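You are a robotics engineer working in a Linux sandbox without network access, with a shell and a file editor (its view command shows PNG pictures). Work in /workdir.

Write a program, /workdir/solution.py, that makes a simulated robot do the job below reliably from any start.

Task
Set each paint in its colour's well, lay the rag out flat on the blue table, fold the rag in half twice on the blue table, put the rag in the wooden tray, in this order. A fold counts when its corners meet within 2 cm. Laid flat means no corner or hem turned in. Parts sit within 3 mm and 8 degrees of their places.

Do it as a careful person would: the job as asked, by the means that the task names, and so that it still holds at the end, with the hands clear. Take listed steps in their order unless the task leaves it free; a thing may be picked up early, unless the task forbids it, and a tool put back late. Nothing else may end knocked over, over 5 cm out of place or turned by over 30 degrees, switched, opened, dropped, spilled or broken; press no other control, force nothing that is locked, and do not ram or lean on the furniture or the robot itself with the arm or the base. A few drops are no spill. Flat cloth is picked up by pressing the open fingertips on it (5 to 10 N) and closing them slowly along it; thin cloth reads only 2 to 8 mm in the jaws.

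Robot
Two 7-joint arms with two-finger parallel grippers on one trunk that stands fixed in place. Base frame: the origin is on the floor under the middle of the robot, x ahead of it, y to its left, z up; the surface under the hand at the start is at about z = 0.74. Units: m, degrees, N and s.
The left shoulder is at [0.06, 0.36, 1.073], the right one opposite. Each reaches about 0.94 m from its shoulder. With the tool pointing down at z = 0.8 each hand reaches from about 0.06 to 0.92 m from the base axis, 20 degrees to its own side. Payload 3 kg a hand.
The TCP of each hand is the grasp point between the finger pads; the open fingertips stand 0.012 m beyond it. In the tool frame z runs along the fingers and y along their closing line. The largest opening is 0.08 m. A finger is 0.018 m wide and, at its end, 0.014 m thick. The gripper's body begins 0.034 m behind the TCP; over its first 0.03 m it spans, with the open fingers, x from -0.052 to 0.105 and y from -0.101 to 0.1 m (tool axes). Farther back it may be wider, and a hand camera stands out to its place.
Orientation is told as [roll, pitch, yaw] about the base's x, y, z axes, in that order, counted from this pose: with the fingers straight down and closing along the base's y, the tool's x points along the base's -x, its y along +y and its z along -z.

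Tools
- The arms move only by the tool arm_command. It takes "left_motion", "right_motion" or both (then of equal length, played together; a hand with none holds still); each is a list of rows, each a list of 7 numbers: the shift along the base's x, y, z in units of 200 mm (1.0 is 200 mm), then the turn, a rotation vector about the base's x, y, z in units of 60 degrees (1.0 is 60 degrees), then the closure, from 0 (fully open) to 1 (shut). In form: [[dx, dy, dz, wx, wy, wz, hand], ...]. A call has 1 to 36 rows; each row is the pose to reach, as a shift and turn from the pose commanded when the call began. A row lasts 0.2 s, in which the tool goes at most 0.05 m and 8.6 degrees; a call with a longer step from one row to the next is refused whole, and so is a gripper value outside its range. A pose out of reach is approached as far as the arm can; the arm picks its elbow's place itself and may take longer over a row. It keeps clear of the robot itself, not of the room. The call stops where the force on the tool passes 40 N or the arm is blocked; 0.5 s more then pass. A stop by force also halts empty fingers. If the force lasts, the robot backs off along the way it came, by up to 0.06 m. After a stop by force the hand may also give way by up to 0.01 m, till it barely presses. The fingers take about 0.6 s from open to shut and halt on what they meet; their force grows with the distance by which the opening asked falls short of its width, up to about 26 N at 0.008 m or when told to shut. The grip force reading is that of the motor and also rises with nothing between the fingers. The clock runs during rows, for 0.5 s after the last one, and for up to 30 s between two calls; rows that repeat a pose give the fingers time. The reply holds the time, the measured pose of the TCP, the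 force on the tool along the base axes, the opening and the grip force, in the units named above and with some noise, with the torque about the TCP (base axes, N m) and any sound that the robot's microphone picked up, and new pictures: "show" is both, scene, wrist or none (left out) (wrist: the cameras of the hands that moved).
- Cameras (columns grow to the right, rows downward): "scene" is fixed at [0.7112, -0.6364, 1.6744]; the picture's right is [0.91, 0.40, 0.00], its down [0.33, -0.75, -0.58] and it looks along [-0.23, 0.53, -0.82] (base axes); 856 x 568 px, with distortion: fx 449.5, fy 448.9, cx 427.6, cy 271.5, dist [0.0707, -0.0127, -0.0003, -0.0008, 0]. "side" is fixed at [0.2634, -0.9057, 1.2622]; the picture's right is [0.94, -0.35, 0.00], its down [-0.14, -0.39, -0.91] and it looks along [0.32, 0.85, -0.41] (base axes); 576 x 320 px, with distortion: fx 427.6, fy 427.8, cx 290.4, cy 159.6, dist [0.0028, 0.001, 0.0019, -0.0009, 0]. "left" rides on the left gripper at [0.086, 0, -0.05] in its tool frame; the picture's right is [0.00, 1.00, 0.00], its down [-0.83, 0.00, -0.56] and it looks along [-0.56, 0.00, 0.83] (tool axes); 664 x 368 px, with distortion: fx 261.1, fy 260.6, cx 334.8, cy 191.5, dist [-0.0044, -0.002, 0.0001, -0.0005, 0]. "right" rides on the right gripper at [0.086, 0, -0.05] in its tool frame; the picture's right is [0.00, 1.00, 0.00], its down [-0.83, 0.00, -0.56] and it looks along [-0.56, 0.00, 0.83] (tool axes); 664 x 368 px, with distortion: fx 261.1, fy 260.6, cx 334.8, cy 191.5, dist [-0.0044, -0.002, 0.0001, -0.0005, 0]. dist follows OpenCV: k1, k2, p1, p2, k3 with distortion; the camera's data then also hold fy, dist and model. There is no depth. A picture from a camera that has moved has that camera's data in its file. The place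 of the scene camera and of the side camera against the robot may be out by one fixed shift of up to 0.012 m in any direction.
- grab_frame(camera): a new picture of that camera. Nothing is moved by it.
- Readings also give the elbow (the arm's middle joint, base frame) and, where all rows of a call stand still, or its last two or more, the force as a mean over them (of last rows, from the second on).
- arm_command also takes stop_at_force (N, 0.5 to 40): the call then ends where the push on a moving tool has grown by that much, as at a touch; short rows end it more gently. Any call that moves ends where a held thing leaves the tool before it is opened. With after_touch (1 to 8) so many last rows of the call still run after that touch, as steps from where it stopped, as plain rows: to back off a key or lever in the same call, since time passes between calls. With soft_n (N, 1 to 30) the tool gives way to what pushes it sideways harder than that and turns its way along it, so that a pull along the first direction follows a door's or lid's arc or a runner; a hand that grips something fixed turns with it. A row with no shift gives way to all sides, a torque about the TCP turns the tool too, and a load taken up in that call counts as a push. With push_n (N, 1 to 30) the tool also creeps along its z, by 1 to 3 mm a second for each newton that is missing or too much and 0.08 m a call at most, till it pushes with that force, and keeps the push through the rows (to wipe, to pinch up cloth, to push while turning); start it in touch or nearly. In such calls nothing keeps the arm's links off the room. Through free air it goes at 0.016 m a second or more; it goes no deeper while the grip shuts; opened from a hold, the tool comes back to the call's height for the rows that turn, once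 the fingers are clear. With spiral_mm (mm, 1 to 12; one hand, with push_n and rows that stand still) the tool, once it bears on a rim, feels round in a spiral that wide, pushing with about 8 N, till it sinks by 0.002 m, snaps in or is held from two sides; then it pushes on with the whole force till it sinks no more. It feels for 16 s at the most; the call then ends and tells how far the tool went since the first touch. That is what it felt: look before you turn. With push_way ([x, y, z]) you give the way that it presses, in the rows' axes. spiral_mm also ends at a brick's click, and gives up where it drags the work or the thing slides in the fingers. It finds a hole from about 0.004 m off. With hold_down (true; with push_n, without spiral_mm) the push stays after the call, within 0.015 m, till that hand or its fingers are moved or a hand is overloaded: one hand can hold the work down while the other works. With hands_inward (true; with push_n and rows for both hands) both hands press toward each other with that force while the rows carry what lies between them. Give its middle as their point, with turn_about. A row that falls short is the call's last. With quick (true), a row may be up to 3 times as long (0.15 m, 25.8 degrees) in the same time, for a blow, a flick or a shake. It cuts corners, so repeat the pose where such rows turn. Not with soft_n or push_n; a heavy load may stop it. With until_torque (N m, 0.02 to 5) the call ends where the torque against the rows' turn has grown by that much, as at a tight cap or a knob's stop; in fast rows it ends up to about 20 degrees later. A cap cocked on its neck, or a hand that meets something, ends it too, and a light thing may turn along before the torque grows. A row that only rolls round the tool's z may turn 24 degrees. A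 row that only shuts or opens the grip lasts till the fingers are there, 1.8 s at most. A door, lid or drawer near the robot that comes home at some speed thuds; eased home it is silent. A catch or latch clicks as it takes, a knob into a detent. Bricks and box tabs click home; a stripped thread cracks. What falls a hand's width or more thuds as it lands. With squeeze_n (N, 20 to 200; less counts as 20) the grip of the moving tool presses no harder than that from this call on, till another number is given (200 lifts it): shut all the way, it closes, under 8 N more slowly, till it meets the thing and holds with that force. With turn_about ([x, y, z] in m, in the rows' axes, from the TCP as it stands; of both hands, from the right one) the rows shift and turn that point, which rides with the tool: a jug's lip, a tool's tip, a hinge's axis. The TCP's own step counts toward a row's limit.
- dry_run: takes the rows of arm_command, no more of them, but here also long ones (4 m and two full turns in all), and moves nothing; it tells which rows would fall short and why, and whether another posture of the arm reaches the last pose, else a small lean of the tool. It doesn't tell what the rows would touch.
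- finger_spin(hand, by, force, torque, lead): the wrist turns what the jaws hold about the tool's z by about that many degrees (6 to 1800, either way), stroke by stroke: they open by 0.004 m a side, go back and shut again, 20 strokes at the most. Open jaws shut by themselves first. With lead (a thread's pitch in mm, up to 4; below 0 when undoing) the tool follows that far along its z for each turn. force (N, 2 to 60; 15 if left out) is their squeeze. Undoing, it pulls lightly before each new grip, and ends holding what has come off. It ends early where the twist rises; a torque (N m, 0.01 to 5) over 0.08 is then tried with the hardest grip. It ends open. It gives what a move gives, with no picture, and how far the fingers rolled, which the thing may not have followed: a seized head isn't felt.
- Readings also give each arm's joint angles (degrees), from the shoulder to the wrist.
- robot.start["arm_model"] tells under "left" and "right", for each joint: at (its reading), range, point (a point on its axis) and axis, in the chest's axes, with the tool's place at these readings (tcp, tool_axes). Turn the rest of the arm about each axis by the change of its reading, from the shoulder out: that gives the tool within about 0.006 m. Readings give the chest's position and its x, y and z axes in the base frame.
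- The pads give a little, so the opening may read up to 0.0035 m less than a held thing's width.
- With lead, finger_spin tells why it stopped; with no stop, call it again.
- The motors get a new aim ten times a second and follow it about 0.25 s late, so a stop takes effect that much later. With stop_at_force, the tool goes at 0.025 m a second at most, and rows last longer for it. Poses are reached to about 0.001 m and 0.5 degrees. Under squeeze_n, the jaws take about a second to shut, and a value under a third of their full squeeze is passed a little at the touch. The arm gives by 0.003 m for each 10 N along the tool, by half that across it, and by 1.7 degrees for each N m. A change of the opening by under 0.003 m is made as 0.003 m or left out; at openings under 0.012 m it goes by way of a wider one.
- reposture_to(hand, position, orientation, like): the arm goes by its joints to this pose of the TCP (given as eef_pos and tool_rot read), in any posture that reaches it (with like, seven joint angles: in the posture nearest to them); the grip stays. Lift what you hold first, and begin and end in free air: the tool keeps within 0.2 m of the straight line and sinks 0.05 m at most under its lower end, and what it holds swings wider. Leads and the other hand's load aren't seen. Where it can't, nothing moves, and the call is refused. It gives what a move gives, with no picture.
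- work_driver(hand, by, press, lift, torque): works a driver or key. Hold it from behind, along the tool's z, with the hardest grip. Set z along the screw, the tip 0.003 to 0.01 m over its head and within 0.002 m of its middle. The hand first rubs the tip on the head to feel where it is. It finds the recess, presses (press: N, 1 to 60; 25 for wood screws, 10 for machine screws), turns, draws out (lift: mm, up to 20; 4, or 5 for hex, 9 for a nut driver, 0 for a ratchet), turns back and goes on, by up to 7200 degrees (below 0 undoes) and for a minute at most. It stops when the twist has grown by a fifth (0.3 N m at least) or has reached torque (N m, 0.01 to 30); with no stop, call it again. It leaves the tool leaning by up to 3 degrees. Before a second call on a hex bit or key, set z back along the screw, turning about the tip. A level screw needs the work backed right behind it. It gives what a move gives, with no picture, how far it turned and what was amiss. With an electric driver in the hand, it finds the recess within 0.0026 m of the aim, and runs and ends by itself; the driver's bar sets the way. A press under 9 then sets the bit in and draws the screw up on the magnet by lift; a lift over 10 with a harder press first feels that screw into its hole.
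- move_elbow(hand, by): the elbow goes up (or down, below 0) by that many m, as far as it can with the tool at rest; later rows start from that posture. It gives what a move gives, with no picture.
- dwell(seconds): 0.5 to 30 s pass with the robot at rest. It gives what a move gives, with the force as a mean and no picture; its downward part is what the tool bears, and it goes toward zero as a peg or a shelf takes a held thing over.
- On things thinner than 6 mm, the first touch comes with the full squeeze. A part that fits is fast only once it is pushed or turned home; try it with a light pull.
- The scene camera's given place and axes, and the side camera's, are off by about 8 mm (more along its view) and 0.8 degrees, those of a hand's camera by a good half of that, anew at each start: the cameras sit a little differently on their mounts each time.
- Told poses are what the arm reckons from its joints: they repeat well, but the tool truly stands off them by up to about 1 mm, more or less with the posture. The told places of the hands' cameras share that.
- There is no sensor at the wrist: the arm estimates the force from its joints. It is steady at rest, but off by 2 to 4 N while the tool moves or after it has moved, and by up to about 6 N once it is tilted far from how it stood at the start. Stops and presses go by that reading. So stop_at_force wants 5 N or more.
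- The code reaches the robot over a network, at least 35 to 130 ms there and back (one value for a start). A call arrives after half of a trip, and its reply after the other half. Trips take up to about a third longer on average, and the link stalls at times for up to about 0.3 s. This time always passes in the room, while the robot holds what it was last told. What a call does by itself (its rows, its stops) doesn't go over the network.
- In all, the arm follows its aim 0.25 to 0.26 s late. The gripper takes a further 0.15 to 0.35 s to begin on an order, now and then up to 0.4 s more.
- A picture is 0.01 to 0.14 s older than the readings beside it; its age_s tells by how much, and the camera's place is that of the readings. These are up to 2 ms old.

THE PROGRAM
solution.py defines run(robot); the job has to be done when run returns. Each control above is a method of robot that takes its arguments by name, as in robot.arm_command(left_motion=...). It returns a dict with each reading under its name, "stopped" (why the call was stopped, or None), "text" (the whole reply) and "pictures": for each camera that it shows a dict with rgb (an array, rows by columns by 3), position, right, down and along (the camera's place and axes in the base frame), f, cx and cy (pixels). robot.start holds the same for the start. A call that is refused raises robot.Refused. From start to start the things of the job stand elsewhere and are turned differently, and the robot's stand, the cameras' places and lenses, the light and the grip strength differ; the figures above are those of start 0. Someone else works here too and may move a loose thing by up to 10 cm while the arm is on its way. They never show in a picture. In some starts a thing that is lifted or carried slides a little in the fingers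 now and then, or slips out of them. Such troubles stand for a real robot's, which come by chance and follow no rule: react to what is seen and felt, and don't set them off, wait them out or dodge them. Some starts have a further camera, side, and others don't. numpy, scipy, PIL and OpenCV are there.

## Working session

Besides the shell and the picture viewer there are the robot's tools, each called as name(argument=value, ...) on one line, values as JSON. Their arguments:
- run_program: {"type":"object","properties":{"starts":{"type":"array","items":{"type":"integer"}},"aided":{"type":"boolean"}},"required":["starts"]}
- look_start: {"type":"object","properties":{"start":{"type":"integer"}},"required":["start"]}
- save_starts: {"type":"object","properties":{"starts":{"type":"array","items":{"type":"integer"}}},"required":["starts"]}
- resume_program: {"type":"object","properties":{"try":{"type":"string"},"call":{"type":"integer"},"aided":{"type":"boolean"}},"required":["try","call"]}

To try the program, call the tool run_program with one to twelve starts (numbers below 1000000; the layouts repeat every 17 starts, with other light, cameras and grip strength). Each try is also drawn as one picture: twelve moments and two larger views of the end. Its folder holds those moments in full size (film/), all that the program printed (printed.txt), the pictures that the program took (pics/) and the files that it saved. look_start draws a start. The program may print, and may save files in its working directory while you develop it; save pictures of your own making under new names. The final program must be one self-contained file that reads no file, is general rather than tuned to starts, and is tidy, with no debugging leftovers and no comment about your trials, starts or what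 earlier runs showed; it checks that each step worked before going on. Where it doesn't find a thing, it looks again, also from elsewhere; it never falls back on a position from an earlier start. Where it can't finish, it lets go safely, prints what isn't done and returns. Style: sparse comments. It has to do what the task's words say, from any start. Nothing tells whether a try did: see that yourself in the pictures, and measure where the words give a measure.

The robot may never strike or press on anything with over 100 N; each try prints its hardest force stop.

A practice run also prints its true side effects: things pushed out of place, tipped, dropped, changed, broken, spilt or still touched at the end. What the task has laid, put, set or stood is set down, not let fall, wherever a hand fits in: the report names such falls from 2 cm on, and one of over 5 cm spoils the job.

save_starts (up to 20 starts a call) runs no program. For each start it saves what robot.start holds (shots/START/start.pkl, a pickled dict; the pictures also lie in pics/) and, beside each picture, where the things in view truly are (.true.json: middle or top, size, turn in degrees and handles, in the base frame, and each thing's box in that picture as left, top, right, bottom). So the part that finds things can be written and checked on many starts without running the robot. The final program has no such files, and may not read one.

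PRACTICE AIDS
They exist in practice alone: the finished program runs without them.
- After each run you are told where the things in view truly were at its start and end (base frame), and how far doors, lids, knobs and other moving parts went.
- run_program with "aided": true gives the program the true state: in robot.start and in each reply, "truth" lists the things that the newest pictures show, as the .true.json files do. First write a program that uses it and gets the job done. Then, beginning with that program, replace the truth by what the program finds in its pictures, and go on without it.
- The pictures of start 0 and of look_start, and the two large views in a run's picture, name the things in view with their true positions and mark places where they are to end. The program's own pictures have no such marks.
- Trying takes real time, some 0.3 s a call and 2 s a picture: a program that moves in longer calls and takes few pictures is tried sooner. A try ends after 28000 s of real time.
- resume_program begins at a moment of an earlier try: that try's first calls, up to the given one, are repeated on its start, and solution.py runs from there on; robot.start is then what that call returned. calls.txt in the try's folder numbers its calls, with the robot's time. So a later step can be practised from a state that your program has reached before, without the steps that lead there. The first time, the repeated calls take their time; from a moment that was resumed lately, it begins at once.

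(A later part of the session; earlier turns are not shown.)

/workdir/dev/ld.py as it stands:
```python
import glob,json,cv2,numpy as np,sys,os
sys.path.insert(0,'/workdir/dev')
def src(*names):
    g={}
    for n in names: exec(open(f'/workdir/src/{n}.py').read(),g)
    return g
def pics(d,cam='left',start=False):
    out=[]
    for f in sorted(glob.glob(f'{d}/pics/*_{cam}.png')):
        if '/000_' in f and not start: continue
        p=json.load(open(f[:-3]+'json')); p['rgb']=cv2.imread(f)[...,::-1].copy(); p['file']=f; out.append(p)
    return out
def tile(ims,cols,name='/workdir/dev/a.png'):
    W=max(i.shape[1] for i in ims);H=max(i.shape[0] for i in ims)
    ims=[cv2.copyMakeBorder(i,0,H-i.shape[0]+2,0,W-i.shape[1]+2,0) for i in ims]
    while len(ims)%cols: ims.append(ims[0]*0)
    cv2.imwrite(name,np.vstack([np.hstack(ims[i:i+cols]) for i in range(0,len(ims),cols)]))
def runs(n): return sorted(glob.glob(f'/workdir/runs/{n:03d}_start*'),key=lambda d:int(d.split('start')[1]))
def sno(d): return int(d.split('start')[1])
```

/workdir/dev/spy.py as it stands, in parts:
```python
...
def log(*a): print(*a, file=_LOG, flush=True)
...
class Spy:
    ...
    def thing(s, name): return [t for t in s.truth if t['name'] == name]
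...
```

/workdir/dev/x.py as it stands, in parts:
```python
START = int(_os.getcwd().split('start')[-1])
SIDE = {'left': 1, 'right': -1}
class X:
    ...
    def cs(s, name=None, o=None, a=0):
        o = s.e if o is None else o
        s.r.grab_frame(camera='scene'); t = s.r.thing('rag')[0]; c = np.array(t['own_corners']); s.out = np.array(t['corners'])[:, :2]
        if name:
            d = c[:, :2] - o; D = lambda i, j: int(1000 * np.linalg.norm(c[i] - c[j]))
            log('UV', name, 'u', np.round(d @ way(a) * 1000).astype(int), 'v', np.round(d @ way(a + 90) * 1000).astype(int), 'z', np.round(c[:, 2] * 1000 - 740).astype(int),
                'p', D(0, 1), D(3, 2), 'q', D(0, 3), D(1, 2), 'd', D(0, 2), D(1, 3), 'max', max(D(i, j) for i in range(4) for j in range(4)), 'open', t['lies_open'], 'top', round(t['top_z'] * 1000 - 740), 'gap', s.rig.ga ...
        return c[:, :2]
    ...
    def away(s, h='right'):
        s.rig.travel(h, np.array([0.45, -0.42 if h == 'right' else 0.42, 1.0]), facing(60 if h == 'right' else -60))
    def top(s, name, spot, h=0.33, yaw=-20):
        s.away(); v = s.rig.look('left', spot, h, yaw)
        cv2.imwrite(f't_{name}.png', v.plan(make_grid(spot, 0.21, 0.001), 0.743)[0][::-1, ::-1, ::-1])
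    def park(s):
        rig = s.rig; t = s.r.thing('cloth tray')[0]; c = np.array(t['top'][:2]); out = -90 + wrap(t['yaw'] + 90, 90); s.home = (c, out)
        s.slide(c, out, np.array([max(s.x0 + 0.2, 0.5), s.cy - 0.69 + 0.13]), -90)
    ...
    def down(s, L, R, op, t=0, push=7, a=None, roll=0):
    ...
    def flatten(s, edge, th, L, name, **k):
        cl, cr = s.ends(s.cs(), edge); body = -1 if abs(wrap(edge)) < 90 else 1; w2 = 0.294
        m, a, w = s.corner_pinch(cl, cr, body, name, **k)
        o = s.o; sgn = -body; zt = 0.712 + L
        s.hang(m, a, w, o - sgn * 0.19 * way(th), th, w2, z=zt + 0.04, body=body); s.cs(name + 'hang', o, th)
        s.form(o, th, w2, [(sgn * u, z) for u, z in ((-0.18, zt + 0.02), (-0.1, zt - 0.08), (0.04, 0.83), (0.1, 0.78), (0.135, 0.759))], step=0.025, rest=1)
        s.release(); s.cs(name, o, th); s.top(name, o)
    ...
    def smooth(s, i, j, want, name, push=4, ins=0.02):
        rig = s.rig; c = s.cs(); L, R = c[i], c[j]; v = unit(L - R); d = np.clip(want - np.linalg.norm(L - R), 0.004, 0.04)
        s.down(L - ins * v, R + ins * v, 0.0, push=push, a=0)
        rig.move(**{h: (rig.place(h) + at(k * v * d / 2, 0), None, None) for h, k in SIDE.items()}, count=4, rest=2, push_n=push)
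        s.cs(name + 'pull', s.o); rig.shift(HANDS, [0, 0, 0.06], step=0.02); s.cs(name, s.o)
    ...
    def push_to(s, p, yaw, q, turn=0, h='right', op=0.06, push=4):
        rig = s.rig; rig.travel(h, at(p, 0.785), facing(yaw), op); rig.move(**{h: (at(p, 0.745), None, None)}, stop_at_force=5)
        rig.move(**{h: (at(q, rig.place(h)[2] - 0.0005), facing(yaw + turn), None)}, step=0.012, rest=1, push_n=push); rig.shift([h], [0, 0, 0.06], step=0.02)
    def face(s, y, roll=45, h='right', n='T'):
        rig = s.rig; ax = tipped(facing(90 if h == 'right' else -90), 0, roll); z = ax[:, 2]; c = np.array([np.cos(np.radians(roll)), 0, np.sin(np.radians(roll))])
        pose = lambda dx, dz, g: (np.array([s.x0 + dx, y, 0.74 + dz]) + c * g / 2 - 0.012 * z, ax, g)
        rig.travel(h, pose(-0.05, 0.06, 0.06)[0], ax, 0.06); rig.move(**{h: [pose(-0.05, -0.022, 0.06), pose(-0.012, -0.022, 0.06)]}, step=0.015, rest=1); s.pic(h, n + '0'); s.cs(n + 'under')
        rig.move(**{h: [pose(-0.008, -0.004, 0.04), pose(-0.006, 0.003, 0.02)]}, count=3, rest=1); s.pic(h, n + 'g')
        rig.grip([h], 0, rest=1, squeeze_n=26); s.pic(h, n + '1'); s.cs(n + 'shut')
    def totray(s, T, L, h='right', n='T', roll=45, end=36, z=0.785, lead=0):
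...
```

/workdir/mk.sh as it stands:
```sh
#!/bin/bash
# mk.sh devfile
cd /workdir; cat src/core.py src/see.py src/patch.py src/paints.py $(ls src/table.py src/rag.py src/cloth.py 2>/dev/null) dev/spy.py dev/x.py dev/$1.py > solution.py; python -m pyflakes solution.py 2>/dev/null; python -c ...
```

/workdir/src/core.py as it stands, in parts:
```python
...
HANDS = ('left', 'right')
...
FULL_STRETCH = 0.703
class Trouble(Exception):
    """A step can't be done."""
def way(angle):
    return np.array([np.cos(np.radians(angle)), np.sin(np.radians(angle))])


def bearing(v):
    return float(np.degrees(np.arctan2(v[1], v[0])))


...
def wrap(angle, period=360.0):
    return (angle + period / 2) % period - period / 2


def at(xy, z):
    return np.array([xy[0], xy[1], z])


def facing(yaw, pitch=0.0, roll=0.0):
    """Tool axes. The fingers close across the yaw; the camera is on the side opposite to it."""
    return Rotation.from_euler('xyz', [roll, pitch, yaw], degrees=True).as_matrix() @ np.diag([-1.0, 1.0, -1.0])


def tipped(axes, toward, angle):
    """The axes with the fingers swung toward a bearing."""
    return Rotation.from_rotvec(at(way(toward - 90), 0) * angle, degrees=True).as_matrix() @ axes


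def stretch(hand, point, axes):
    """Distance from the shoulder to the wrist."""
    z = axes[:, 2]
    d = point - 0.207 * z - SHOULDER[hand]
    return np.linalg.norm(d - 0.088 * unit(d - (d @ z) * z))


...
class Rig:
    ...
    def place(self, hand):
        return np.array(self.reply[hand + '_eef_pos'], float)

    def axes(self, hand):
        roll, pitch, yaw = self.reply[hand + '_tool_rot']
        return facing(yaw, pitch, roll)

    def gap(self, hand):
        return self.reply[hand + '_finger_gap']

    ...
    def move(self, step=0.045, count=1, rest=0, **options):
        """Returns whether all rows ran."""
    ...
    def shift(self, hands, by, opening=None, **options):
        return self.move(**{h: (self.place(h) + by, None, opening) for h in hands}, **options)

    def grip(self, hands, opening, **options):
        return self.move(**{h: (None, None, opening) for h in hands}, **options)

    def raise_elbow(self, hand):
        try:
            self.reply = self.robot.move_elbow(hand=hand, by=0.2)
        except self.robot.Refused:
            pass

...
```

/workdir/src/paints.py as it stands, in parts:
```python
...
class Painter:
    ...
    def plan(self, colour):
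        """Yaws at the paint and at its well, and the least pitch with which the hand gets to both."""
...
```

View /workdir/dev/a.png

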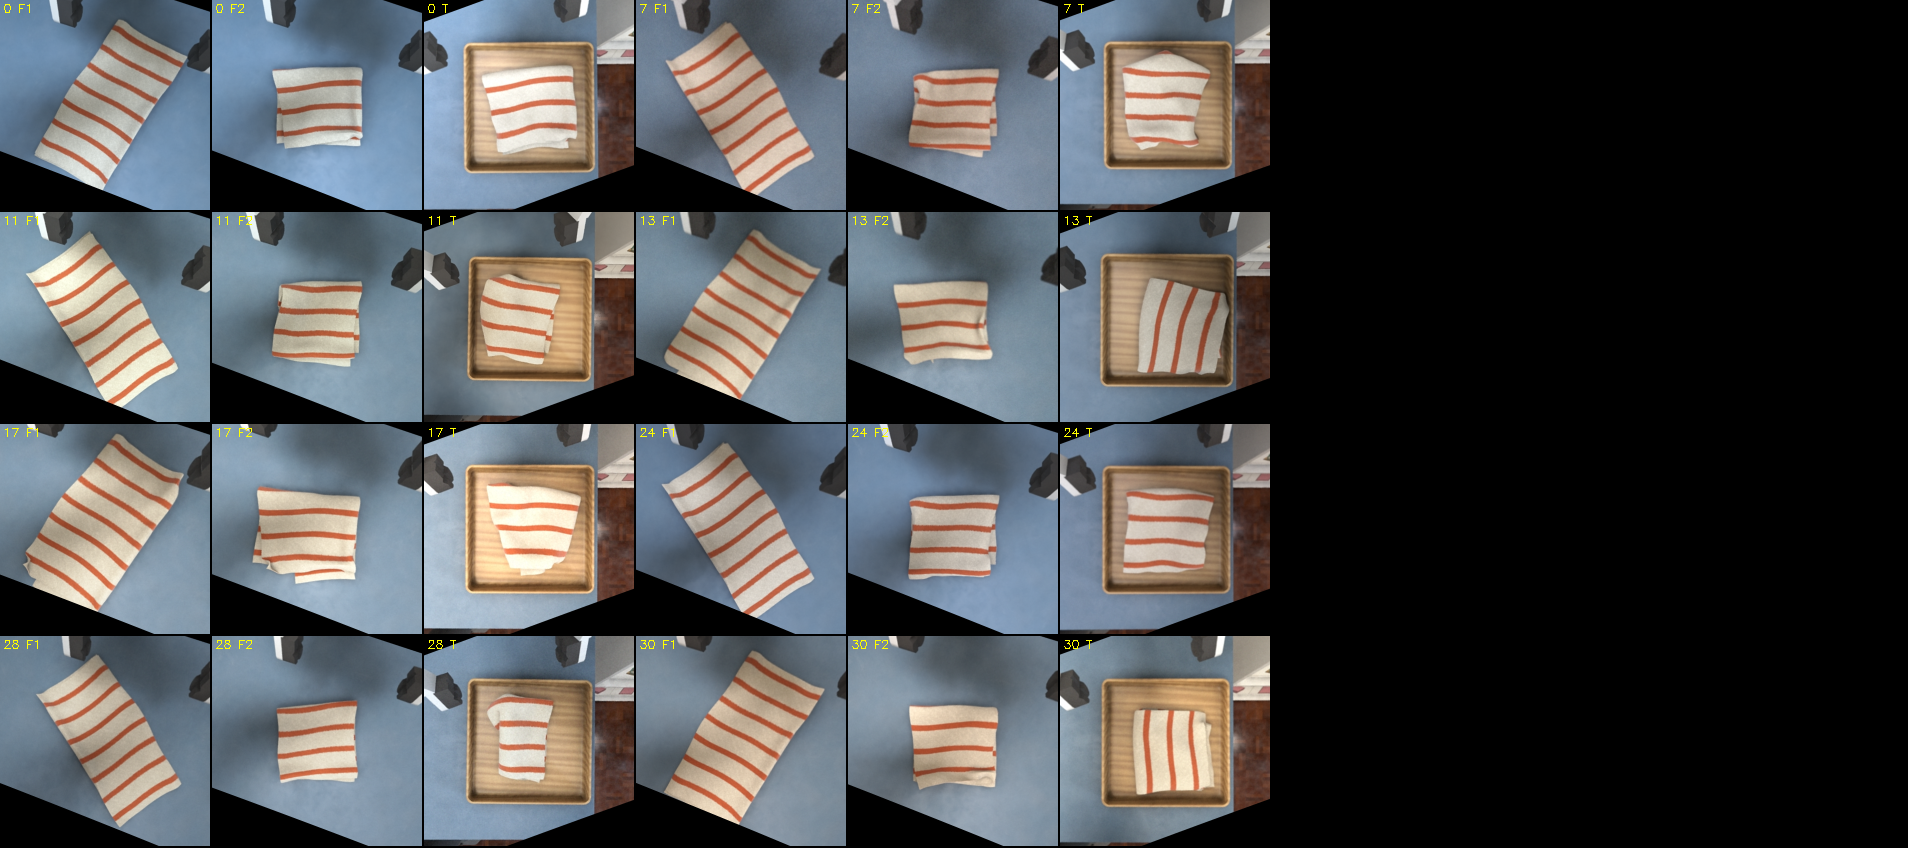

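```bash
cd /workdir/dev
grep -A12 -m1 'move_elbow' ../runs/049_start10/log.txt | cut -c1-170 | tail -9; python - <<'E'
from ld import *
g=src('core','see'); ims=[]
import json
for s,(x0,cy) in {0:(.355,.19),2:(.505,.09),8:(.355,.14)}.items():
    ds=glob.glob(f'/workdir/runs/032_start{s}')
    if not ds: continue
    best=None
    for cam in ('left','right'):
      for p in pics(ds[0],cam):
        v=g['View'](p); im,ins=v.plan(g['make_grid'](np.array([x0+.21,cy]),.22,.001),.743)
        sc=ins.mean()-abs(v.origin[2]-1.1)*.3-np.linalg.norm(v.origin[:2]-[x0+.21,cy])
        if best is None or sc>best[0]: best=(sc,im)
    ims.append(best[1][::-1,::-1,::-1])
tile(ims,3)
E
```

```text
    r [0.6968, 0.1041, 0.8601] [-23.0, 22.3, 80.4] F=[0.6, -0.8, 0.9] gap=0.0438 gf=0.1 q=[39, 65, 7, 49, -40, 73, -28]
    TEXT right hand out of reach, approached as far as the arm can: row 1
#13 t=23.5 (3s) 4 
    l [0.6862, 0.3217, 0.7755] [0.1, -0.2, -87.4] F=[-0.5, 0.1, 1.1] gap=0.0429 gf=0.0 q=[-42, 57, 50, 104, -58, 49, -50]
    r [0.6961, 0.1339, 0.7743] [-29.9, 14.2, 78.8] F=[-0.2, 0.1, -1.1] gap=0.0438 gf=0.0 q=[41, 73, 4, 49, -44, 58, -16]
#14 t=25.3 (4s) 1 stop_at_force=6
    l [0.6869, 0.3223, 0.7542] [0.1, -0.2, -87.4] F=[0.3, -0.5, 2.3] gap=0.0429 gf=0.1 q=[-41, 59, 48, 103, -59, 47, -50]
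    STOP stopped in row 1 (left hand): the force on the tool changed by as much as was asked; the commanded pose now lies on the row's line, as far along as the tool got
#15 t=26.4 (4s) 1 stop_at_force=6
```

View /workdir/dev/a.png

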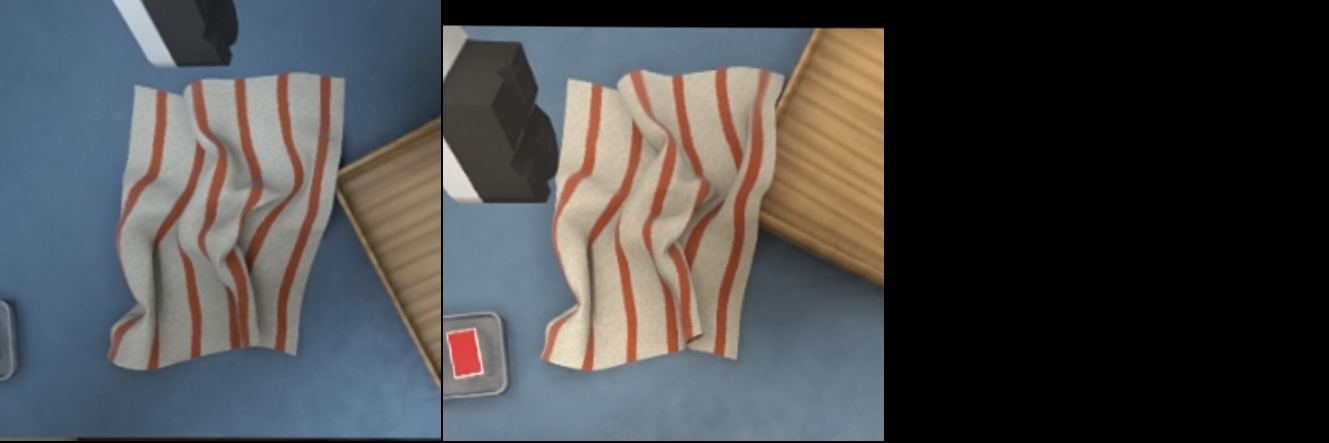

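```bash
cd /workdir; cat > dev/y.py <<'E'

class Y(X):
    def __init__(s, robot):
        X.__init__(s, robot); s.e = np.array([max(s.x0 + 0.03, 0.40), np.clip(0, s.cy - 0.22, s.cy - 0.12)]); s.o = s.e + [0.16, 0]
    def drag(s, L, R, L2, R2, a=0, turn=0, t=0, push=4, op=0.0):
        rig = s.rig; s.down(L, R, op, t, push, a=a); n = int(max(np.linalg.norm(L2 - L) / 0.015, abs(turn) / 5, 3)); P = {h: [] for h in HANDS}
        for i in range(1, n + 1):
            f = i / n; m = (L + R) / 2 * (1 - f) + (L2 + R2) / 2 * f; b = bearing(L - R) + f * wrap(bearing(L2 - R2) - bearing(L - R)); d = np.linalg.norm(L - R) * (1 - f) + f * np.linalg.norm(L2 - R2)
            for h, k in SIDE.items(): P[h].append((at(m + k * d / 2 * way(b), rig.place(h)[2]), Rotation.from_euler('z', f * turn, degrees=True).as_matrix() @ rig.axes(h), None))
        rig.move(**P, rest=1, push_n=push); rig.shift(HANDS, [0, 0, 0.06], step=0.02)
    def predrag(s):
        c = s.cs(); ok = lambda d: all(stretch(h, at(c[i] + d - [0.018, 0], 0.75), facing(-k * 90)) < FULL_STRETCH - 0.008 for h, k, i in (('left', 1, 3), ('right', -1, 2)))
        if ok(np.zeros(2)): return
        d = np.array([0, s.o[1] - c[:, 1].mean()])
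        while not ok(d): d[0] -= 0.01
        L = (c[0] + c[3]) / 2 + [0, -0.012]; R = (c[1] + c[2]) / 2 + [0, 0.012]; d[0] -= 0.01
        s.drag(L, R, L + d, R + d); s.cs('P', np.array([s.x0, 0]))
    def tips(s, P, roll, t, g=None):
        out = {}
        for (h, k), p in zip(SIDE.items(), P):
            ax = tipped(facing(-k * 90, t), 0, roll); out[h] = (p - 0.012 * ax[:, 2], ax, g)
        return out
    def go(s, poses, **k): return s.rig.move(**{h: [p[h] for p in poses] for h in HANDS}, **k)
    def scoop(s, ys, n, roll=45, t=0):
        rig = s.rig; c = np.array([np.cos(np.radians(roll)), 0, np.sin(np.radians(roll))])
        pose = lambda dx, dz, g, out=0: s.tips([np.array([s.x0 + dx, y + k * out, 0.74 + dz]) + c * g / 2 for y, k in zip(ys, (1, -1))], roll, t, g)
        s.go([pose(-0.04, 0.07, 0.066, 0.02)])
        for h in HANDS: rig.raise_elbow(h)
        s.go([pose(-0.05, 0.03, 0.066), pose(-0.05, -0.026, 0.066), pose(-0.012, -0.026, 0.066)], step=0.018, rest=1); s.pics(n + '0')
        s.go([pose(-0.008, -0.004, 0.04), pose(-0.006, 0.002, 0.02)], count=3, rest=1); s.pics(n + 'g')
        rig.grip(HANDS, 0, rest=1, squeeze_n=26); s.pics(n + '1'); s.cs(n + 'shut', np.array([s.x0, 0]))
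        if min(rig.gap(h) for h in HANDS) < 0.001: raise Trouble('empty')
    def corners3(s):
        s.cs(); return np.array(s.r.thing('rag')[0]['own_corners'])
    def turnover(s, ys, pairs, n, t=0, end=30, bias=0.0, h_end=0.036):
        """pairs: per hand (held corner ids, target corner ids)"""
        rig = s.rig; c = s.corners3(); tip = [rig.place(h) + 0.012 * rig.axes(h)[:, 2] for h in HANDS]
        depth = [np.linalg.norm((c[A].mean(0) - p)[[0, 2]]) for (A, B), p in zip(pairs, tip)]; dy = [p[1] - c[A].mean(0)[1] for (A, B), p in zip(pairs, tip)]
        if len(pairs[0][0]) == 2: depth = [depth[1]] * 2
        log('N', n, 'depth', np.round(np.array(depth) * 1000))
        xB = np.mean([c[B, 0].mean() for A, B in pairs]); D = np.clip(xB - max(0.69, s.x0 + 0.195), 0, 0.12)
        s.go([s.tips([at([s.x0 + dx, y], 0.74 + z) for y in ys], r, t) for dx, z, r in ((0.0 - D * 0.4, 0.05, 40), (0.05 - D, 0.105, 22))], step=0.02, rest=1)
        def aim(P):
            c = s.cs(n + 'aim', np.array([s.x0, 0]))
            return [s.tips([at(c[B].mean(0) + [u - (d - 0.025), y + bias], 0.74 + z) for (A, B), d, y in zip(pairs, depth, dy)], r, t) for u, z, r in P]
        s.go(aim([(-0.20, 0.115, 10), (-0.14, 0.12, 0), (-0.085, 0.088, -18), (-0.058, 0.06, -end)]), step=0.02, rest=1); s.pics(n + 'near')
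        s.go(aim([(-0.035, h_end, -end)]), step=0.012, rest=1); s.pics(n + 'down'); s.cs(n + 'down', np.array([s.x0, 0]))
        rig.grip(HANDS, 0.04, count=2, rest=1); s.pics(n + 'open'); rig.shift(HANDS, [0.018, 0, 0.005], step=0.01); rig.shift(HANDS, [0, 0, 0.07], step=0.02)
        return s.cs(n, np.array([s.x0, 0]))
    def fold1(s, bias=0.0):
        c = s.cs(); y = c[:2, 1].mean(); w = min(np.linalg.norm(c[0] - c[1]) + 0.008, 0.319); ins = np.array([0.05, 0.0]); side = np.array([0, 0.018]); X_ = s.x0 - 0.032
        s.drag(c[0] + ins - side, c[1] + ins + side, np.array([X_, y + w / 2]) + ins - side, np.array([X_, y - w / 2]) + ins + side)
        c = s.cs('E1', np.array([s.x0, 0])); ys = c[0, 1] - 0.013, c[1, 1] + 0.013; s.scoop(ys, 'F1')
        c = s.turnover(ys, [([0], [3]), ([1], [2])], 'F1', bias=bias); s.top('F1', c.mean(0) - [0.08, 0], 0.3); return c
    def turn_strip(s, mode):
        c = s.cs(); A, B = c[1:3].mean(0), c[[0, 3]].mean(0); b = bearing(B - A); H = (A + B) / 2; n = way(b + 90); half = np.linalg.norm(B - A) / 2
        P = lambda H, b, u, v: H + u * way(b) + v * way(b + 90); H2 = np.array([max(s.x0 + 0.18, 0.5), s.o[1] - 0.075])
        if mode == 0: s.away('left'); s.push_to(P(H, b, 0, 0.075), b + 90 - 180, P(H2, 0, 0, 0.075), -b, op=0.08)
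        else: s.drag(P(H, b, 0.075, 0.13), P(H, b, -0.075, 0.02), P(H2, 0, 0.075, 0.13), P(H2, 0, -0.075, 0.02), a=b - 90 + 36, turn=-b, t=-8)
        c = s.cs('R', np.array([s.x0, 0])); A, B = c[1:3].mean(0), c[[0, 3]].mean(0); b = bearing(B - A); A2 = np.array([s.x0 - 0.032, A[1]])
        s.drag(P(A, b, 0.05, 0.133), P(A, b, 0.05, 0.013), P(A2, 0, 0.05, 0.133), P(A2, 0, 0.05, 0.013), a=b, turn=-b, t=-12)
        c = s.cs('E2', np.array([s.x0, 0])); s.top('E2', A2 + [0.16, 0.07], 0.3); return c
    def fold2(s):
        c = s.cs(); y = c[1:3, 1].max(); ys = y + 0.133, y + 0.013; s.scoop(ys, 'F2', t=-12)
        c = s.turnover(ys, [([1, 2], [0, 3])] * 2, 'F2', t=-12, end=24); s.top('F2', c.mean(0) + [-0.08, 0.08], 0.28); return c
    def carry(s, T):
        s.away('left'); c = s.cs(); C = c.mean(0); b = bearing(s.out.mean(0) - C); b %= 360; p = C + 0.10 * way(b); y = s.o[1] - 0.05; q = np.array([max(s.x0 + 0.14, 0.45), y])
        s.push_to(p, b, q, -b, op=0.07); c = s.cs('R2', np.array([s.x0, 0])); C = c.mean(0); b = bearing(s.out.mean(0) - C)
        s.push_to(C + 0.075 * way(b), b, np.array([s.x0 - 0.042 + 0.075, y]), -b); c = s.cs('slid', np.array([s.x0, 0]))
        s.face(c.mean(0)[1]); s.totray(T, 0.195, lead=45, end=30, z=0.79)
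E
sed -i 's#dev/x.py dev/\$1#dev/x.py dev/y.py dev/$1#' mk.sh
cat > dev/q10.py <<'E'

def run(robot):
    x = Y(robot); k = [0, 3, 4, 2, 7, 8, 9, 10, 11, 12, 13, 16].index(START % 17); log('VAR', k % 2, k // 2 % 2)
    try:
        x.away('left'); x.park(); T = np.array([max(x.x0 + 0.2, 0.5), x.cy - 0.56]); x.predrag()
        x.flatten(0, 0, 0.32, 'A')
        if k % 2: x.smooth(3, 1, 0.456, 'S1'); x.smooth(0, 2, 0.448, 'S2')
        x.fold1(0.004); x.turn_strip(k // 2 % 2); x.fold2(); x.carry(T)
    except Trouble as e: log('TROUBLE', e)
E
./mk.sh q10; python dev/dry.py 049_start0 0 3 4 2 2>&1 | tail -5; grep -h -B3 -A3 'STOP.*40\|passed' runs/049_start30/log.txt | cut -c1-200 | head
```

```text
0 ok 166
3 ok 193
4 ok 170
2 ok 198
    r [0.6309, -0.394, 0.9994] [0.0, 0.0, 135.0] F=[-0.1, 2.4, -2.2] gap=0.0043 gf=26.0 q=[-17, 9, 14, 119, -3, 53, -137]
#150 t=196.4 (26s) 24 
    r [0.5, -0.525, 0.791] [-33.8, -0.2, 135.3] F=[2.0, 2.1, -0.5] gap=0.0043 gf=25.8 q=[-84, 38, 55, 145, 29, 8, -202]
    STOP stopped in row 24 (right hand): the force on the tool passed its limit at 40 N (the readings are from after the stop); the commanded pose is now the measured one
#151 pic scene
UV Tin u [-69 -73 -80 -64] v [-80 -56 -63 -69] z [72 69 64 80] p 24 23 q 14 11 d 21 19 max 24 open 0.23 top 80 gap 0.0799 0.0043
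#152 pic right
```

run_program(starts=[0,3,4,2,7,8,9,10,11,12,13,16], aided=true)

```text
start 0: the program ran to its end; ended at 142 s after 111 calls; force stops 0; side effects: cloth tray was pushed out of place; picture: runs/050_start0/film.png
truly, at the start (base frame, m): enamel palette middle [0.623, 0.586, 0.745], turned 150.0 degrees; paint pan middle [0.438, 0.526, 0.751], turned -86.0 degrees; paint pan middle [0.444, 0.433, 0.751], turned -81.0 degrees; paint pan middle [0.431, 0.619, 0.751], turned -91.0 degrees; paint pan middle [0.434, 0.572, 0.751], turned -81.0 degrees; paint pan middle [0.441, 0.48, 0.751], turned -91.0 degrees; rag middle [0.567, 0.194, 0.751], its own corners [[0.426, 0.294, 0.741], [0.43, 0.12, 0.744], [0.711, 0.072, 0.741], [0.704, 0.285, 0.741]], 58% lying open; blue table top [0.695, 0.19, 0.74], turned 90.0 degrees; cloth tray top [0.554, -0.078, 0.745], turned -62.0 degrees; wooden tray middle [0.554, -0.078, 0.755], turned -62.0 degrees; grey paint tray middle [0.438, 0.526, 0.745], turned -86.0 degrees
truly, at the end (base frame, m): enamel palette middle [0.623, 0.586, 0.745], turned 150.0 degrees; paint pan middle [0.438, 0.526, 0.751], turned -86.0 degrees; paint pan middle [0.444, 0.433, 0.751], turned -81.0 degrees; paint pan middle [0.431, 0.619, 0.751], turned -91.0 degrees; paint pan middle [0.434, 0.572, 0.751], turned -81.0 degrees; paint pan middle [0.441, 0.48, 0.751], turned -91.0 degrees; rag middle [0.478, -0.008, 0.742], its own corners [[0.64, -0.087, 0.751], [0.322, -0.074, 0.734], [0.323, -0.088, 0.731], [0.633, -0.082, 0.741]], 52% lying open; blue table top [0.695, 0.19, 0.74], turned 90.0 degrees; cloth tray top [0.555, -0.368, 0.745], turned -90.0 degrees; wooden tray middle [0.555,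 -0.368, 0.755], turned -90.0 degrees

start 3: the program ran to its end; ended at 51 s after 35 calls; force stops 0; side effects: cloth tray was pushed out of place; paint cloth is still touched; picture: runs/050_start3/film.png
truly, at the start (base frame, m): enamel palette middle [0.725, 0.496, 0.745], turned 147.0 degrees; paint pan middle [0.518, 0.484, 0.751], turned -90.0 degrees; paint pan middle [0.518, 0.391, 0.751], turned -85.0 degrees; paint pan middle [0.518, 0.577, 0.751], turned -95.0 degrees; paint pan middle [0.518, 0.53, 0.751], turned -85.0 degrees; paint pan middle [0.518, 0.438, 0.751], turned -95.0 degrees; rag middle [0.667, 0.194, 0.75], its own corners [[0.526, 0.294, 0.741], [0.529, 0.12, 0.744], [0.814, 0.073, 0.741], [0.804, 0.285, 0.741]], 59% lying open; blue table top [0.795, 0.19, 0.74], turned 90.0 degrees; cloth tray top [0.716, -0.063, 0.745], turned -87.0 degrees; wooden tray middle [0.716, -0.063, 0.755], turned -87.0 degrees; grey paint tray middle [0.518, 0.484, 0.745], turned -90.0 degrees
truly, at the end (base frame, m): enamel palette middle [0.725, 0.496, 0.745], turned 147.0 degrees; paint pan middle [0.518, 0.484, 0.751], turned -90.0 degrees; paint pan middle [0.518, 0.391, 0.751], turned -85.0 degrees; paint pan middle [0.518, 0.577, 0.751], turned -95.0 degrees; paint pan middle [0.518, 0.53, 0.751], turned -85.0 degrees; paint pan middle [0.518, 0.438, 0.751], turned -95.0 degrees; rag middle [0.652, 0.03, 0.747], its own corners [[0.582, 0.203, 0.741], [0.506, -0.087, 0.745], [0.786, -0.116, 0.741], [0.69, 0.155, 0.74]], 67% lying open; blue table top [0.795, 0.19, 0.74], turned 90.0 degrees; cloth tray top [0.653, -0.368, 0.745], turned -90.0 degrees; wooden tray middle [0.653, -0.368, 0.755], turned -90.0 degrees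; grey paint tray middle [0.518, 0.484, 0.745], turned -90.0 degrees

start 4: the program ran to its end; ended at 56 s after 35 calls; force stops 0; side effects: cloth tray was pushed out of place; paint cloth is still touched; picture: runs/050_start4/film.png
truly, at the start (base frame, m): enamel palette middle [0.721, 0.623, 0.745], turned 96.0 degrees; paint pan middle [0.531, 0.595, 0.751], turned -88.0 degrees; paint pan middle [0.535, 0.502, 0.751], turned -83.0 degrees; paint pan middle [0.527, 0.688, 0.751], turned -93.0 degrees; paint pan middle [0.529, 0.641, 0.751], turned -83.0 degrees; paint pan middle [0.533, 0.548, 0.751], turned -93.0 degrees; rag middle [0.667, 0.294, 0.75], its own corners [[0.526, 0.394, 0.741], [0.529, 0.22, 0.744], [0.814, 0.173, 0.741], [0.804, 0.385, 0.741]], 59% lying open; blue table top [0.795, 0.29, 0.74], turned 90.0 degrees; cloth tray top [0.633, 0.043, 0.745], turned -120.0 degrees; wooden tray middle [0.633, 0.043, 0.755], turned -120.0 degrees; grey paint tray middle [0.531, 0.595, 0.745], turned -88.0 degrees
truly, at the end (base frame, m): enamel palette middle [0.721, 0.623, 0.745], turned 96.0 degrees; paint pan middle [0.531, 0.595, 0.751], turned -88.0 degrees; paint pan middle [0.535, 0.502, 0.751], turned -83.0 degrees; paint pan middle [0.527, 0.688, 0.751], turned -93.0 degrees; paint pan middle [0.529, 0.641, 0.751], turned -83.0 degrees; paint pan middle [0.533, 0.548, 0.751], turned -93.0 degrees; rag middle [0.627, 0.122, 0.748], its own corners [[0.572, 0.273, 0.741], [0.488, -0.009, 0.744], [0.797, 0.046, 0.741], [0.641, 0.219, 0.74]], 61% lying open; blue table top [0.795, 0.29, 0.74], turned 90.0 degrees; cloth tray top [0.658, -0.27, 0.745], turned -91.0 degrees; wooden tray middle [0.658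, -0.27, 0.755], turned -91.0 degrees; grey paint tray middle [0.531, 0.595, 0.745], turned -88.0 degrees

start 2: the program ran to its end; ended at 123 s after 96 calls; force stops 0; side effects: cloth tray was pushed out of place; picture: runs/050_start2/film.png
truly, at the start (base frame, m): enamel palette middle [0.778, 0.439, 0.745], turned 165.0 degrees; paint pan middle [0.573, 0.366, 0.751], turned -85.0 degrees; paint pan middle [0.582, 0.273, 0.751], turned -80.0 degrees; paint pan middle [0.564, 0.458, 0.751], turned -90.0 degrees; paint pan middle [0.569, 0.412, 0.751], turned -80.0 degrees; paint pan middle [0.577, 0.32, 0.751], turned -90.0 degrees; rag middle [0.717, 0.095, 0.752], its own corners [[0.575, 0.195, 0.741], [0.58, 0.019, 0.744], [0.859, -0.027, 0.741], [0.854, 0.186, 0.741]], 57% lying open; blue table top [0.845, 0.09, 0.74], turned 90.0 degrees; cloth tray top [0.777, -0.135, 0.745], turned -116.0 degrees; grey paint tray middle [0.573, 0.366, 0.745], turned -85.0 degrees; wooden tray middle [0.777, -0.135, 0.755], turned -116.0 degrees
truly, at the end (base frame, m): enamel palette middle [0.778, 0.439, 0.745], turned 165.0 degrees; paint pan middle [0.573, 0.366, 0.751], turned -85.0 degrees; paint pan middle [0.582, 0.273, 0.751], turned -80.0 degrees; paint pan middle [0.564, 0.458, 0.751], turned -90.0 degrees; paint pan middle [0.569, 0.412, 0.751], turned -80.0 degrees; paint pan middle [0.577, 0.32, 0.751], turned -90.0 degrees; rag middle [0.637, -0.031, 0.741], its own corners [[0.476, 0.13, 0.732], [0.473, -0.187, 0.742], [0.786, -0.188, 0.741], [0.791, 0.127, 0.742]], 100% lying open; blue table top [0.845, 0.09, 0.74], turned 90.0 degrees; cloth tray top [0.706, -0.468, 0.745], turned -90.0 degrees; grey paint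 tray middle [0.573, 0.366, 0.745], turned -85.0 degrees; wooden tray middle [0.706, -0.468, 0.755], turned -90.0 degrees

start 7: the program ran to its end; ended at 86 s after 56 calls; force stops 0; side effects: cloth tray was pushed out of place; paint cloth is still touched; picture: runs/050_start7/film.png
truly, at the start (base frame, m): enamel palette middle [0.63, 0.363, 0.745], turned -29.0 degrees; paint pan middle [0.429, 0.368, 0.751], turned -81.0 degrees; paint pan middle [0.444, 0.276, 0.751], turned -76.0 degrees; paint pan middle [0.414, 0.459, 0.751], turned -86.0 degrees; paint pan middle [0.422, 0.413, 0.751], turned -76.0 degrees; paint pan middle [0.437, 0.322, 0.751], turned -86.0 degrees; rag middle [0.567, 0.094, 0.751], its own corners [[0.426, 0.194, 0.741], [0.43, 0.019, 0.744], [0.714, -0.027, 0.741], [0.704, 0.186, 0.741]], 58% lying open; blue table top [0.695, 0.09, 0.74], turned 90.0 degrees; cloth tray top [0.587, -0.158, 0.745], turned -114.0 degrees; grey paint tray middle [0.429, 0.368, 0.745], turned -81.0 degrees; wooden tray middle [0.587, -0.158, 0.755], turned -114.0 degrees
truly, at the end (base frame, m): enamel palette middle [0.63, 0.363, 0.745], turned -29.0 degrees; paint pan middle [0.429, 0.368, 0.751], turned -81.0 degrees; paint pan middle [0.444, 0.276, 0.751], turned -76.0 degrees; paint pan middle [0.414, 0.459, 0.751], turned -86.0 degrees; paint pan middle [0.422, 0.413, 0.751], turned -76.0 degrees; paint pan middle [0.437, 0.322, 0.751], turned -86.0 degrees; rag middle [0.486, -0.023, 0.741], its own corners [[0.33, 0.143, 0.727], [0.335, -0.169, 0.766], [0.638, -0.185, 0.742], [0.638, 0.13, 0.741]], 99% lying open; blue table top [0.695, 0.09, 0.74], turned 90.0 degrees; cloth tray top [0.554, -0.467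, 0.745], turned -90.0 degrees; grey paint tray middle [0.429, 0.368, 0.745], turned -81.0 degrees; wooden tray middle [0.554, -0.467, 0.755], turned -90.0 degrees

start 8: the program ran to its end; ended at 176 s after 139 calls; force stops 0; side effects: cloth tray was pushed out of place; picture: runs/050_start8/film.png
truly, at the start (base frame, m): enamel palette middle [0.585, 0.395, 0.745], turned -96.0 degrees; paint pan middle [0.461, 0.417, 0.751], turned -96.0 degrees; paint pan middle [0.45, 0.324, 0.751], turned -91.0 degrees; paint pan middle [0.471, 0.509, 0.751], turned -101.0 degrees; paint pan middle [0.466, 0.463, 0.751], turned -91.0 degrees; paint pan middle [0.456, 0.37, 0.751], turned -101.0 degrees; rag middle [0.567, 0.145, 0.752], its own corners [[0.426, 0.244, 0.741], [0.43, 0.07, 0.744], [0.705, 0.035, 0.769], [0.703, 0.236, 0.741]], 55% lying open; blue table top [0.695, 0.14, 0.74], turned 90.0 degrees; cloth tray top [0.582, -0.078, 0.745], turned -81.0 degrees; wooden tray middle [0.582, -0.078, 0.755], turned -81.0 degrees; grey paint tray middle [0.461, 0.417, 0.745], turned -96.0 degrees
truly, at the end (base frame, m): enamel palette middle [0.585, 0.395, 0.745], turned -96.0 degrees; paint pan middle [0.461, 0.417, 0.751], turned -96.0 degrees; paint pan middle [0.45, 0.324, 0.751], turned -91.0 degrees; paint pan middle [0.471, 0.509, 0.751], turned -101.0 degrees; paint pan middle [0.466, 0.463, 0.751], turned -91.0 degrees; paint pan middle [0.456, 0.37, 0.751], turned -101.0 degrees; rag middle [0.48, -0.008, 0.742], its own corners [[0.64, -0.085, 0.752], [0.324, -0.086, 0.736], [0.326, -0.083, 0.734], [0.641, -0.082, 0.741]], 50% lying open; blue table top [0.695, 0.14, 0.74], turned 90.0 degrees; cloth tray top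 [0.555, -0.419, 0.745], turned -90.0 degrees; wooden tray middle [0.555, -0.419, 0.755], turned -90.0 degrees; grey paint tray middle [0.461, 0.417, 0.745], turned -96.0 degrees

start 9: the program ran to its end; ended at 92 s after 68 calls; force stops 0; side effects: cloth tray was pushed out of place; picture: runs/050_start9/film.png
truly, at the start (base frame, m): enamel palette middle [0.653, 0.397, 0.745], turned -96.0 degrees; paint pan middle [0.494, 0.487, 0.751], turned -103.0 degrees; paint pan middle [0.473, 0.396, 0.751], turned -98.0 degrees; paint pan middle [0.516, 0.577, 0.751], turned -108.0 degrees; paint pan middle [0.505, 0.532, 0.751], turned -98.0 degrees; paint pan middle [0.484, 0.441, 0.751], turned -108.0 degrees; rag middle [0.617, 0.144, 0.75], its own corners [[0.476, 0.244, 0.741], [0.479, 0.07, 0.744], [0.764, 0.023, 0.741], [0.754, 0.235, 0.741]], 59% lying open; blue table top [0.745, 0.14, 0.74], turned 90.0 degrees; cloth tray top [0.62, -0.118, 0.745], turned -122.0 degrees; wooden tray middle [0.62, -0.118, 0.755], turned -122.0 degrees; grey paint tray middle [0.494, 0.487, 0.745], turned -103.0 degrees
truly, at the end (base frame, m): enamel palette middle [0.653, 0.397, 0.745], turned -96.0 degrees; paint pan middle [0.494, 0.487, 0.751], turned -103.0 degrees; paint pan middle [0.473, 0.396, 0.751], turned -98.0 degrees; paint pan middle [0.516, 0.577, 0.751], turned -108.0 degrees; paint pan middle [0.505, 0.532, 0.751], turned -98.0 degrees; paint pan middle [0.484, 0.441, 0.751], turned -108.0 degrees; rag middle [0.536, -0.009, 0.741], its own corners [[0.38, 0.158, 0.729], [0.372, -0.156, 0.738], [0.688, -0.172, 0.741], [0.69, 0.146, 0.741]], 100% lying open; blue table top [0.745, 0.14, 0.74], turned 90.0 degrees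; cloth tray top [0.606, -0.417, 0.745], turned -90.0 degrees; wooden tray middle [0.606, -0.417, 0.755], turned -90.0 degrees; grey paint tray middle [0.494, 0.487, 0.745], turned -103.0 degrees

start 10: the program ran to its end; ended at 274 s after 210 calls; force stops 0; side effects: cloth tray was pushed out of place; picture: runs/050_start10/film.png
truly, at the start (base frame, m): enamel palette middle [0.577, 0.557, 0.745], turned 84.0 degrees; paint pan middle [0.419, 0.531, 0.751], turned -83.0 degrees; paint pan middle [0.43, 0.439, 0.751], turned -78.0 degrees; paint pan middle [0.408, 0.623, 0.751], turned -88.0 degrees; paint pan middle [0.414, 0.577, 0.751], turned -78.0 degrees; paint pan middle [0.425, 0.485, 0.751], turned -88.0 degrees; rag middle [0.567, 0.244, 0.75], its own corners [[0.426, 0.344, 0.741], [0.429, 0.17, 0.744], [0.714, 0.123, 0.741], [0.704, 0.335, 0.741]], 59% lying open; blue table top [0.695, 0.24, 0.74], turned 90.0 degrees; cloth tray top [0.636, -0.047, 0.745], turned -86.0 degrees; wooden tray middle [0.636, -0.047, 0.755], turned -86.0 degrees; grey paint tray middle [0.419, 0.531, 0.745], turned -83.0 degrees
truly, at the end (base frame, m): enamel palette middle [0.577, 0.557, 0.745], turned 84.0 degrees; paint pan middle [0.419, 0.531, 0.751], turned -83.0 degrees; paint pan middle [0.43, 0.439, 0.751], turned -78.0 degrees; paint pan middle [0.408, 0.623, 0.751], turned -88.0 degrees; paint pan middle [0.414, 0.577, 0.751], turned -78.0 degrees; paint pan middle [0.425, 0.485, 0.751], turned -88.0 degrees; rag middle [0.548, -0.334, 0.75], its own corners [[0.463, -0.402, 0.755], [0.468, -0.408, 0.761], [0.469, -0.399, 0.765], [0.486, -0.395, 0.746]], 26% lying open; blue table top [0.695, 0.24, 0.74], turned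 90.0 degrees; cloth tray top [0.554, -0.319, 0.745], turned -90.0 degrees; wooden tray middle [0.554, -0.319, 0.755], turned -90.0 degrees; grey paint tray middle [0.419, 0.531, 0.745], turned -83.0 degrees

start 11: the program ran to its end; ended at 149 s after 111 calls; force stops 0; side effects: cloth tray was pushed out of place; picture: runs/050_start11/film.png
truly, at the start (base frame, m): enamel palette middle [0.632, 0.472, 0.745], turned -14.0 degrees; paint pan middle [0.429, 0.47, 0.751], turned -98.0 degrees; paint pan middle [0.416, 0.378, 0.751], turned -93.0 degrees; paint pan middle [0.442, 0.562, 0.751], turned -103.0 degrees; paint pan middle [0.435, 0.516, 0.751], turned -93.0 degrees; paint pan middle [0.423, 0.424, 0.751], turned -103.0 degrees; rag middle [0.567, 0.144, 0.75], its own corners [[0.425, 0.244, 0.741], [0.429, 0.07, 0.744], [0.714, 0.023, 0.741], [0.704, 0.236, 0.741]], 59% lying open; blue table top [0.695, 0.14, 0.74], turned 90.0 degrees; cloth tray top [0.485, -0.171, 0.745], turned -91.0 degrees; wooden tray middle [0.485, -0.171, 0.755], turned -91.0 degrees; grey paint tray middle [0.429, 0.47, 0.745], turned -98.0 degrees
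truly, at the end (base frame, m): enamel palette middle [0.632, 0.472, 0.745], turned -14.0 degrees; paint pan middle [0.429, 0.47, 0.751], turned -98.0 degrees; paint pan middle [0.416, 0.378, 0.751], turned -93.0 degrees; paint pan middle [0.442, 0.562, 0.751], turned -103.0 degrees; paint pan middle [0.435, 0.516, 0.751], turned -93.0 degrees; paint pan middle [0.423, 0.424, 0.751], turned -103.0 degrees; rag middle [0.478, -0.01, 0.742], its own corners [[0.638, -0.091, 0.75], [0.322, -0.081, 0.734], [0.324, -0.092, 0.733], [0.639, -0.079, 0.741]], 51% lying open; blue table top [0.695, 0.14, 0.74], turned 90.0 degrees; cloth tray top [0.556, -0.419, 0.745], turned -90.0 degrees; wooden tray middle [0.556, -0.419, 0.755], turned -90.0 degrees; grey paint tray middle [0.429, 0.47, 0.745], turned -98.0 degrees

start 12: the program ran to its end; ended at 56 s after 35 calls; force stops 0; side effects: cloth tray was pushed out of place; paint cloth is still touched; picture: runs/050_start12/film.png
truly, at the start (base frame, m): enamel palette middle [0.667, 0.545, 0.745], turned -101.0 degrees; paint pan middle [0.533, 0.552, 0.751], turned -87.0 degrees; paint pan middle [0.538, 0.459, 0.751], turned -82.0 degrees; paint pan middle [0.528, 0.645, 0.751], turned -92.0 degrees; paint pan middle [0.53, 0.598, 0.751], turned -82.0 degrees; paint pan middle [0.535, 0.505, 0.751], turned -92.0 degrees; rag middle [0.667, 0.244, 0.75], its own corners [[0.525, 0.344, 0.741], [0.529, 0.17, 0.744], [0.814, 0.123, 0.741], [0.804, 0.336, 0.741]], 59% lying open; blue table top [0.795, 0.24, 0.74], turned 90.0 degrees; cloth tray top [0.75, -0.062, 0.745], turned -97.0 degrees; grey paint tray middle [0.533, 0.552, 0.745], turned -87.0 degrees; wooden tray middle [0.75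, -0.062, 0.755], turned -97.0 degrees
truly, at the end (base frame, m): enamel palette middle [0.667, 0.545, 0.745], turned -101.0 degrees; paint pan middle [0.533, 0.552, 0.751], turned -87.0 degrees; paint pan middle [0.538, 0.459, 0.751], turned -82.0 degrees; paint pan middle [0.528, 0.645, 0.751], turned -92.0 degrees; paint pan middle [0.53, 0.598, 0.751], turned -82.0 degrees; paint pan middle [0.535, 0.505, 0.751], turned -92.0 degrees; rag middle [0.645, 0.057, 0.748], its own corners [[0.579, 0.234, 0.741], [0.497, -0.058, 0.745], [0.798, -0.068, 0.74], [0.649, 0.167, 0.74]], 67% lying open; blue table top [0.795, 0.24, 0.74], turned 90.0 degrees; cloth tray top [0.655, -0.319, 0.745], turned -90.0 degrees; wooden tray middle [0.655, -0.319, 0.755], turned -90.0 degrees; grey paint tray middle [0.533, 0.552, 0.745], turned -87.0 degrees

start 13: the program ran to its end; ended at 83 s after 56 calls; force stops 0; side effects: cloth tray was pushed out of place; paint cloth is still touched; picture: runs/050_start13/film.png
truly, at the start (base frame, m): enamel palette middle [0.621, 0.31, 0.745], turned 88.0 degrees; paint pan middle [0.469, 0.42, 0.751], turned -76.0 degrees; paint pan middle [0.491, 0.33, 0.751], turned -71.0 degrees; paint pan middle [0.448, 0.511, 0.751], turned -81.0 degrees; paint pan middle [0.458, 0.466, 0.751], turned -71.0 degrees; paint pan middle [0.48, 0.375, 0.751], turned -81.0 degrees; rag middle [0.567, 0.094, 0.75], its own corners [[0.426, 0.194, 0.741], [0.429, 0.02, 0.744], [0.714, -0.027, 0.741], [0.704, 0.185, 0.741]], 59% lying open; blue table top [0.695, 0.09, 0.74], turned 90.0 degrees; cloth tray top [0.642, -0.185, 0.745], turned -96.0 degrees; wooden tray middle [0.642, -0.185, 0.755], turned -96.0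 degrees; grey paint tray middle [0.469, 0.42, 0.745], turned -76.0 degrees
truly, at the end (base frame, m): enamel palette middle [0.621, 0.31, 0.745], turned 88.0 degrees; paint pan middle [0.469, 0.42, 0.751], turned -76.0 degrees; paint pan middle [0.491, 0.33, 0.751], turned -71.0 degrees; paint pan middle [0.448, 0.511, 0.751], turned -81.0 degrees; paint pan middle [0.458, 0.466, 0.751], turned -71.0 degrees; paint pan middle [0.48, 0.375, 0.751], turned -81.0 degrees; rag middle [0.489, -0.022, 0.741], its own corners [[0.33, 0.143, 0.728], [0.336, -0.167, 0.764], [0.64, -0.184, 0.742], [0.64, 0.129, 0.741]], 99% lying open; blue table top [0.695, 0.09, 0.74], turned 90.0 degrees; cloth tray top [0.555, -0.468, 0.745], turned -90.0 degrees; grey paint tray middle [0.469, 0.42, 0.745], turned -76.0 degrees; wooden tray middle [0.555, -0.468, 0.755], turned -90.0 degrees

start 16: the program ran to its end; ended at 125 s after 96 calls; force stops 0; side effects: cloth tray was pushed out of place; picture: runs/050_start16/film.png
truly, at the start (base frame, m): enamel palette middle [0.633, 0.579, 0.745], turned -103.0 degrees; paint pan middle [0.483, 0.574, 0.751], turned -86.0 degrees; paint pan middle [0.49, 0.481, 0.751], turned -81.0 degrees; paint pan middle [0.476, 0.666, 0.751], turned -91.0 degrees; paint pan middle [0.479, 0.62, 0.751], turned -81.0 degrees; paint pan middle [0.486, 0.527, 0.751], turned -91.0 degrees; rag middle [0.616, 0.246, 0.754], its own corners [[0.476, 0.337, 0.741], [0.481, 0.172, 0.746], [0.752, 0.115, 0.741], [0.751, 0.337, 0.741]], 57% lying open; blue table top [0.745, 0.24, 0.74], turned 90.0 degrees; cloth tray top [0.59, 0.034, 0.745], turned -67.0 degrees; wooden tray middle [0.59, 0.034, 0.755], turned -67.0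 degrees; grey paint tray middle [0.483, 0.574, 0.745], turned -86.0 degrees
truly, at the end (base frame, m): enamel palette middle [0.633, 0.579, 0.745], turned -103.0 degrees; paint pan middle [0.483, 0.574, 0.751], turned -86.0 degrees; paint pan middle [0.49, 0.481, 0.751], turned -81.0 degrees; paint pan middle [0.476, 0.666, 0.751], turned -91.0 degrees; paint pan middle [0.479, 0.62, 0.751], turned -81.0 degrees; paint pan middle [0.486, 0.527, 0.751], turned -91.0 degrees; rag middle [0.538, 0.037, 0.741], its own corners [[0.375, 0.195, 0.733], [0.375, -0.122, 0.743], [0.692, -0.117, 0.741], [0.682, 0.198, 0.752]], 100% lying open; blue table top [0.745, 0.24, 0.74], turned 90.0 degrees; cloth tray top [0.603, -0.318, 0.745], turned -89.0 degrees; wooden tray middle [0.603, -0.318, 0.755], turned -89.0 degrees; grey paint tray middle [0.483, 0.574, 0.745], turned -86.0 degrees
```

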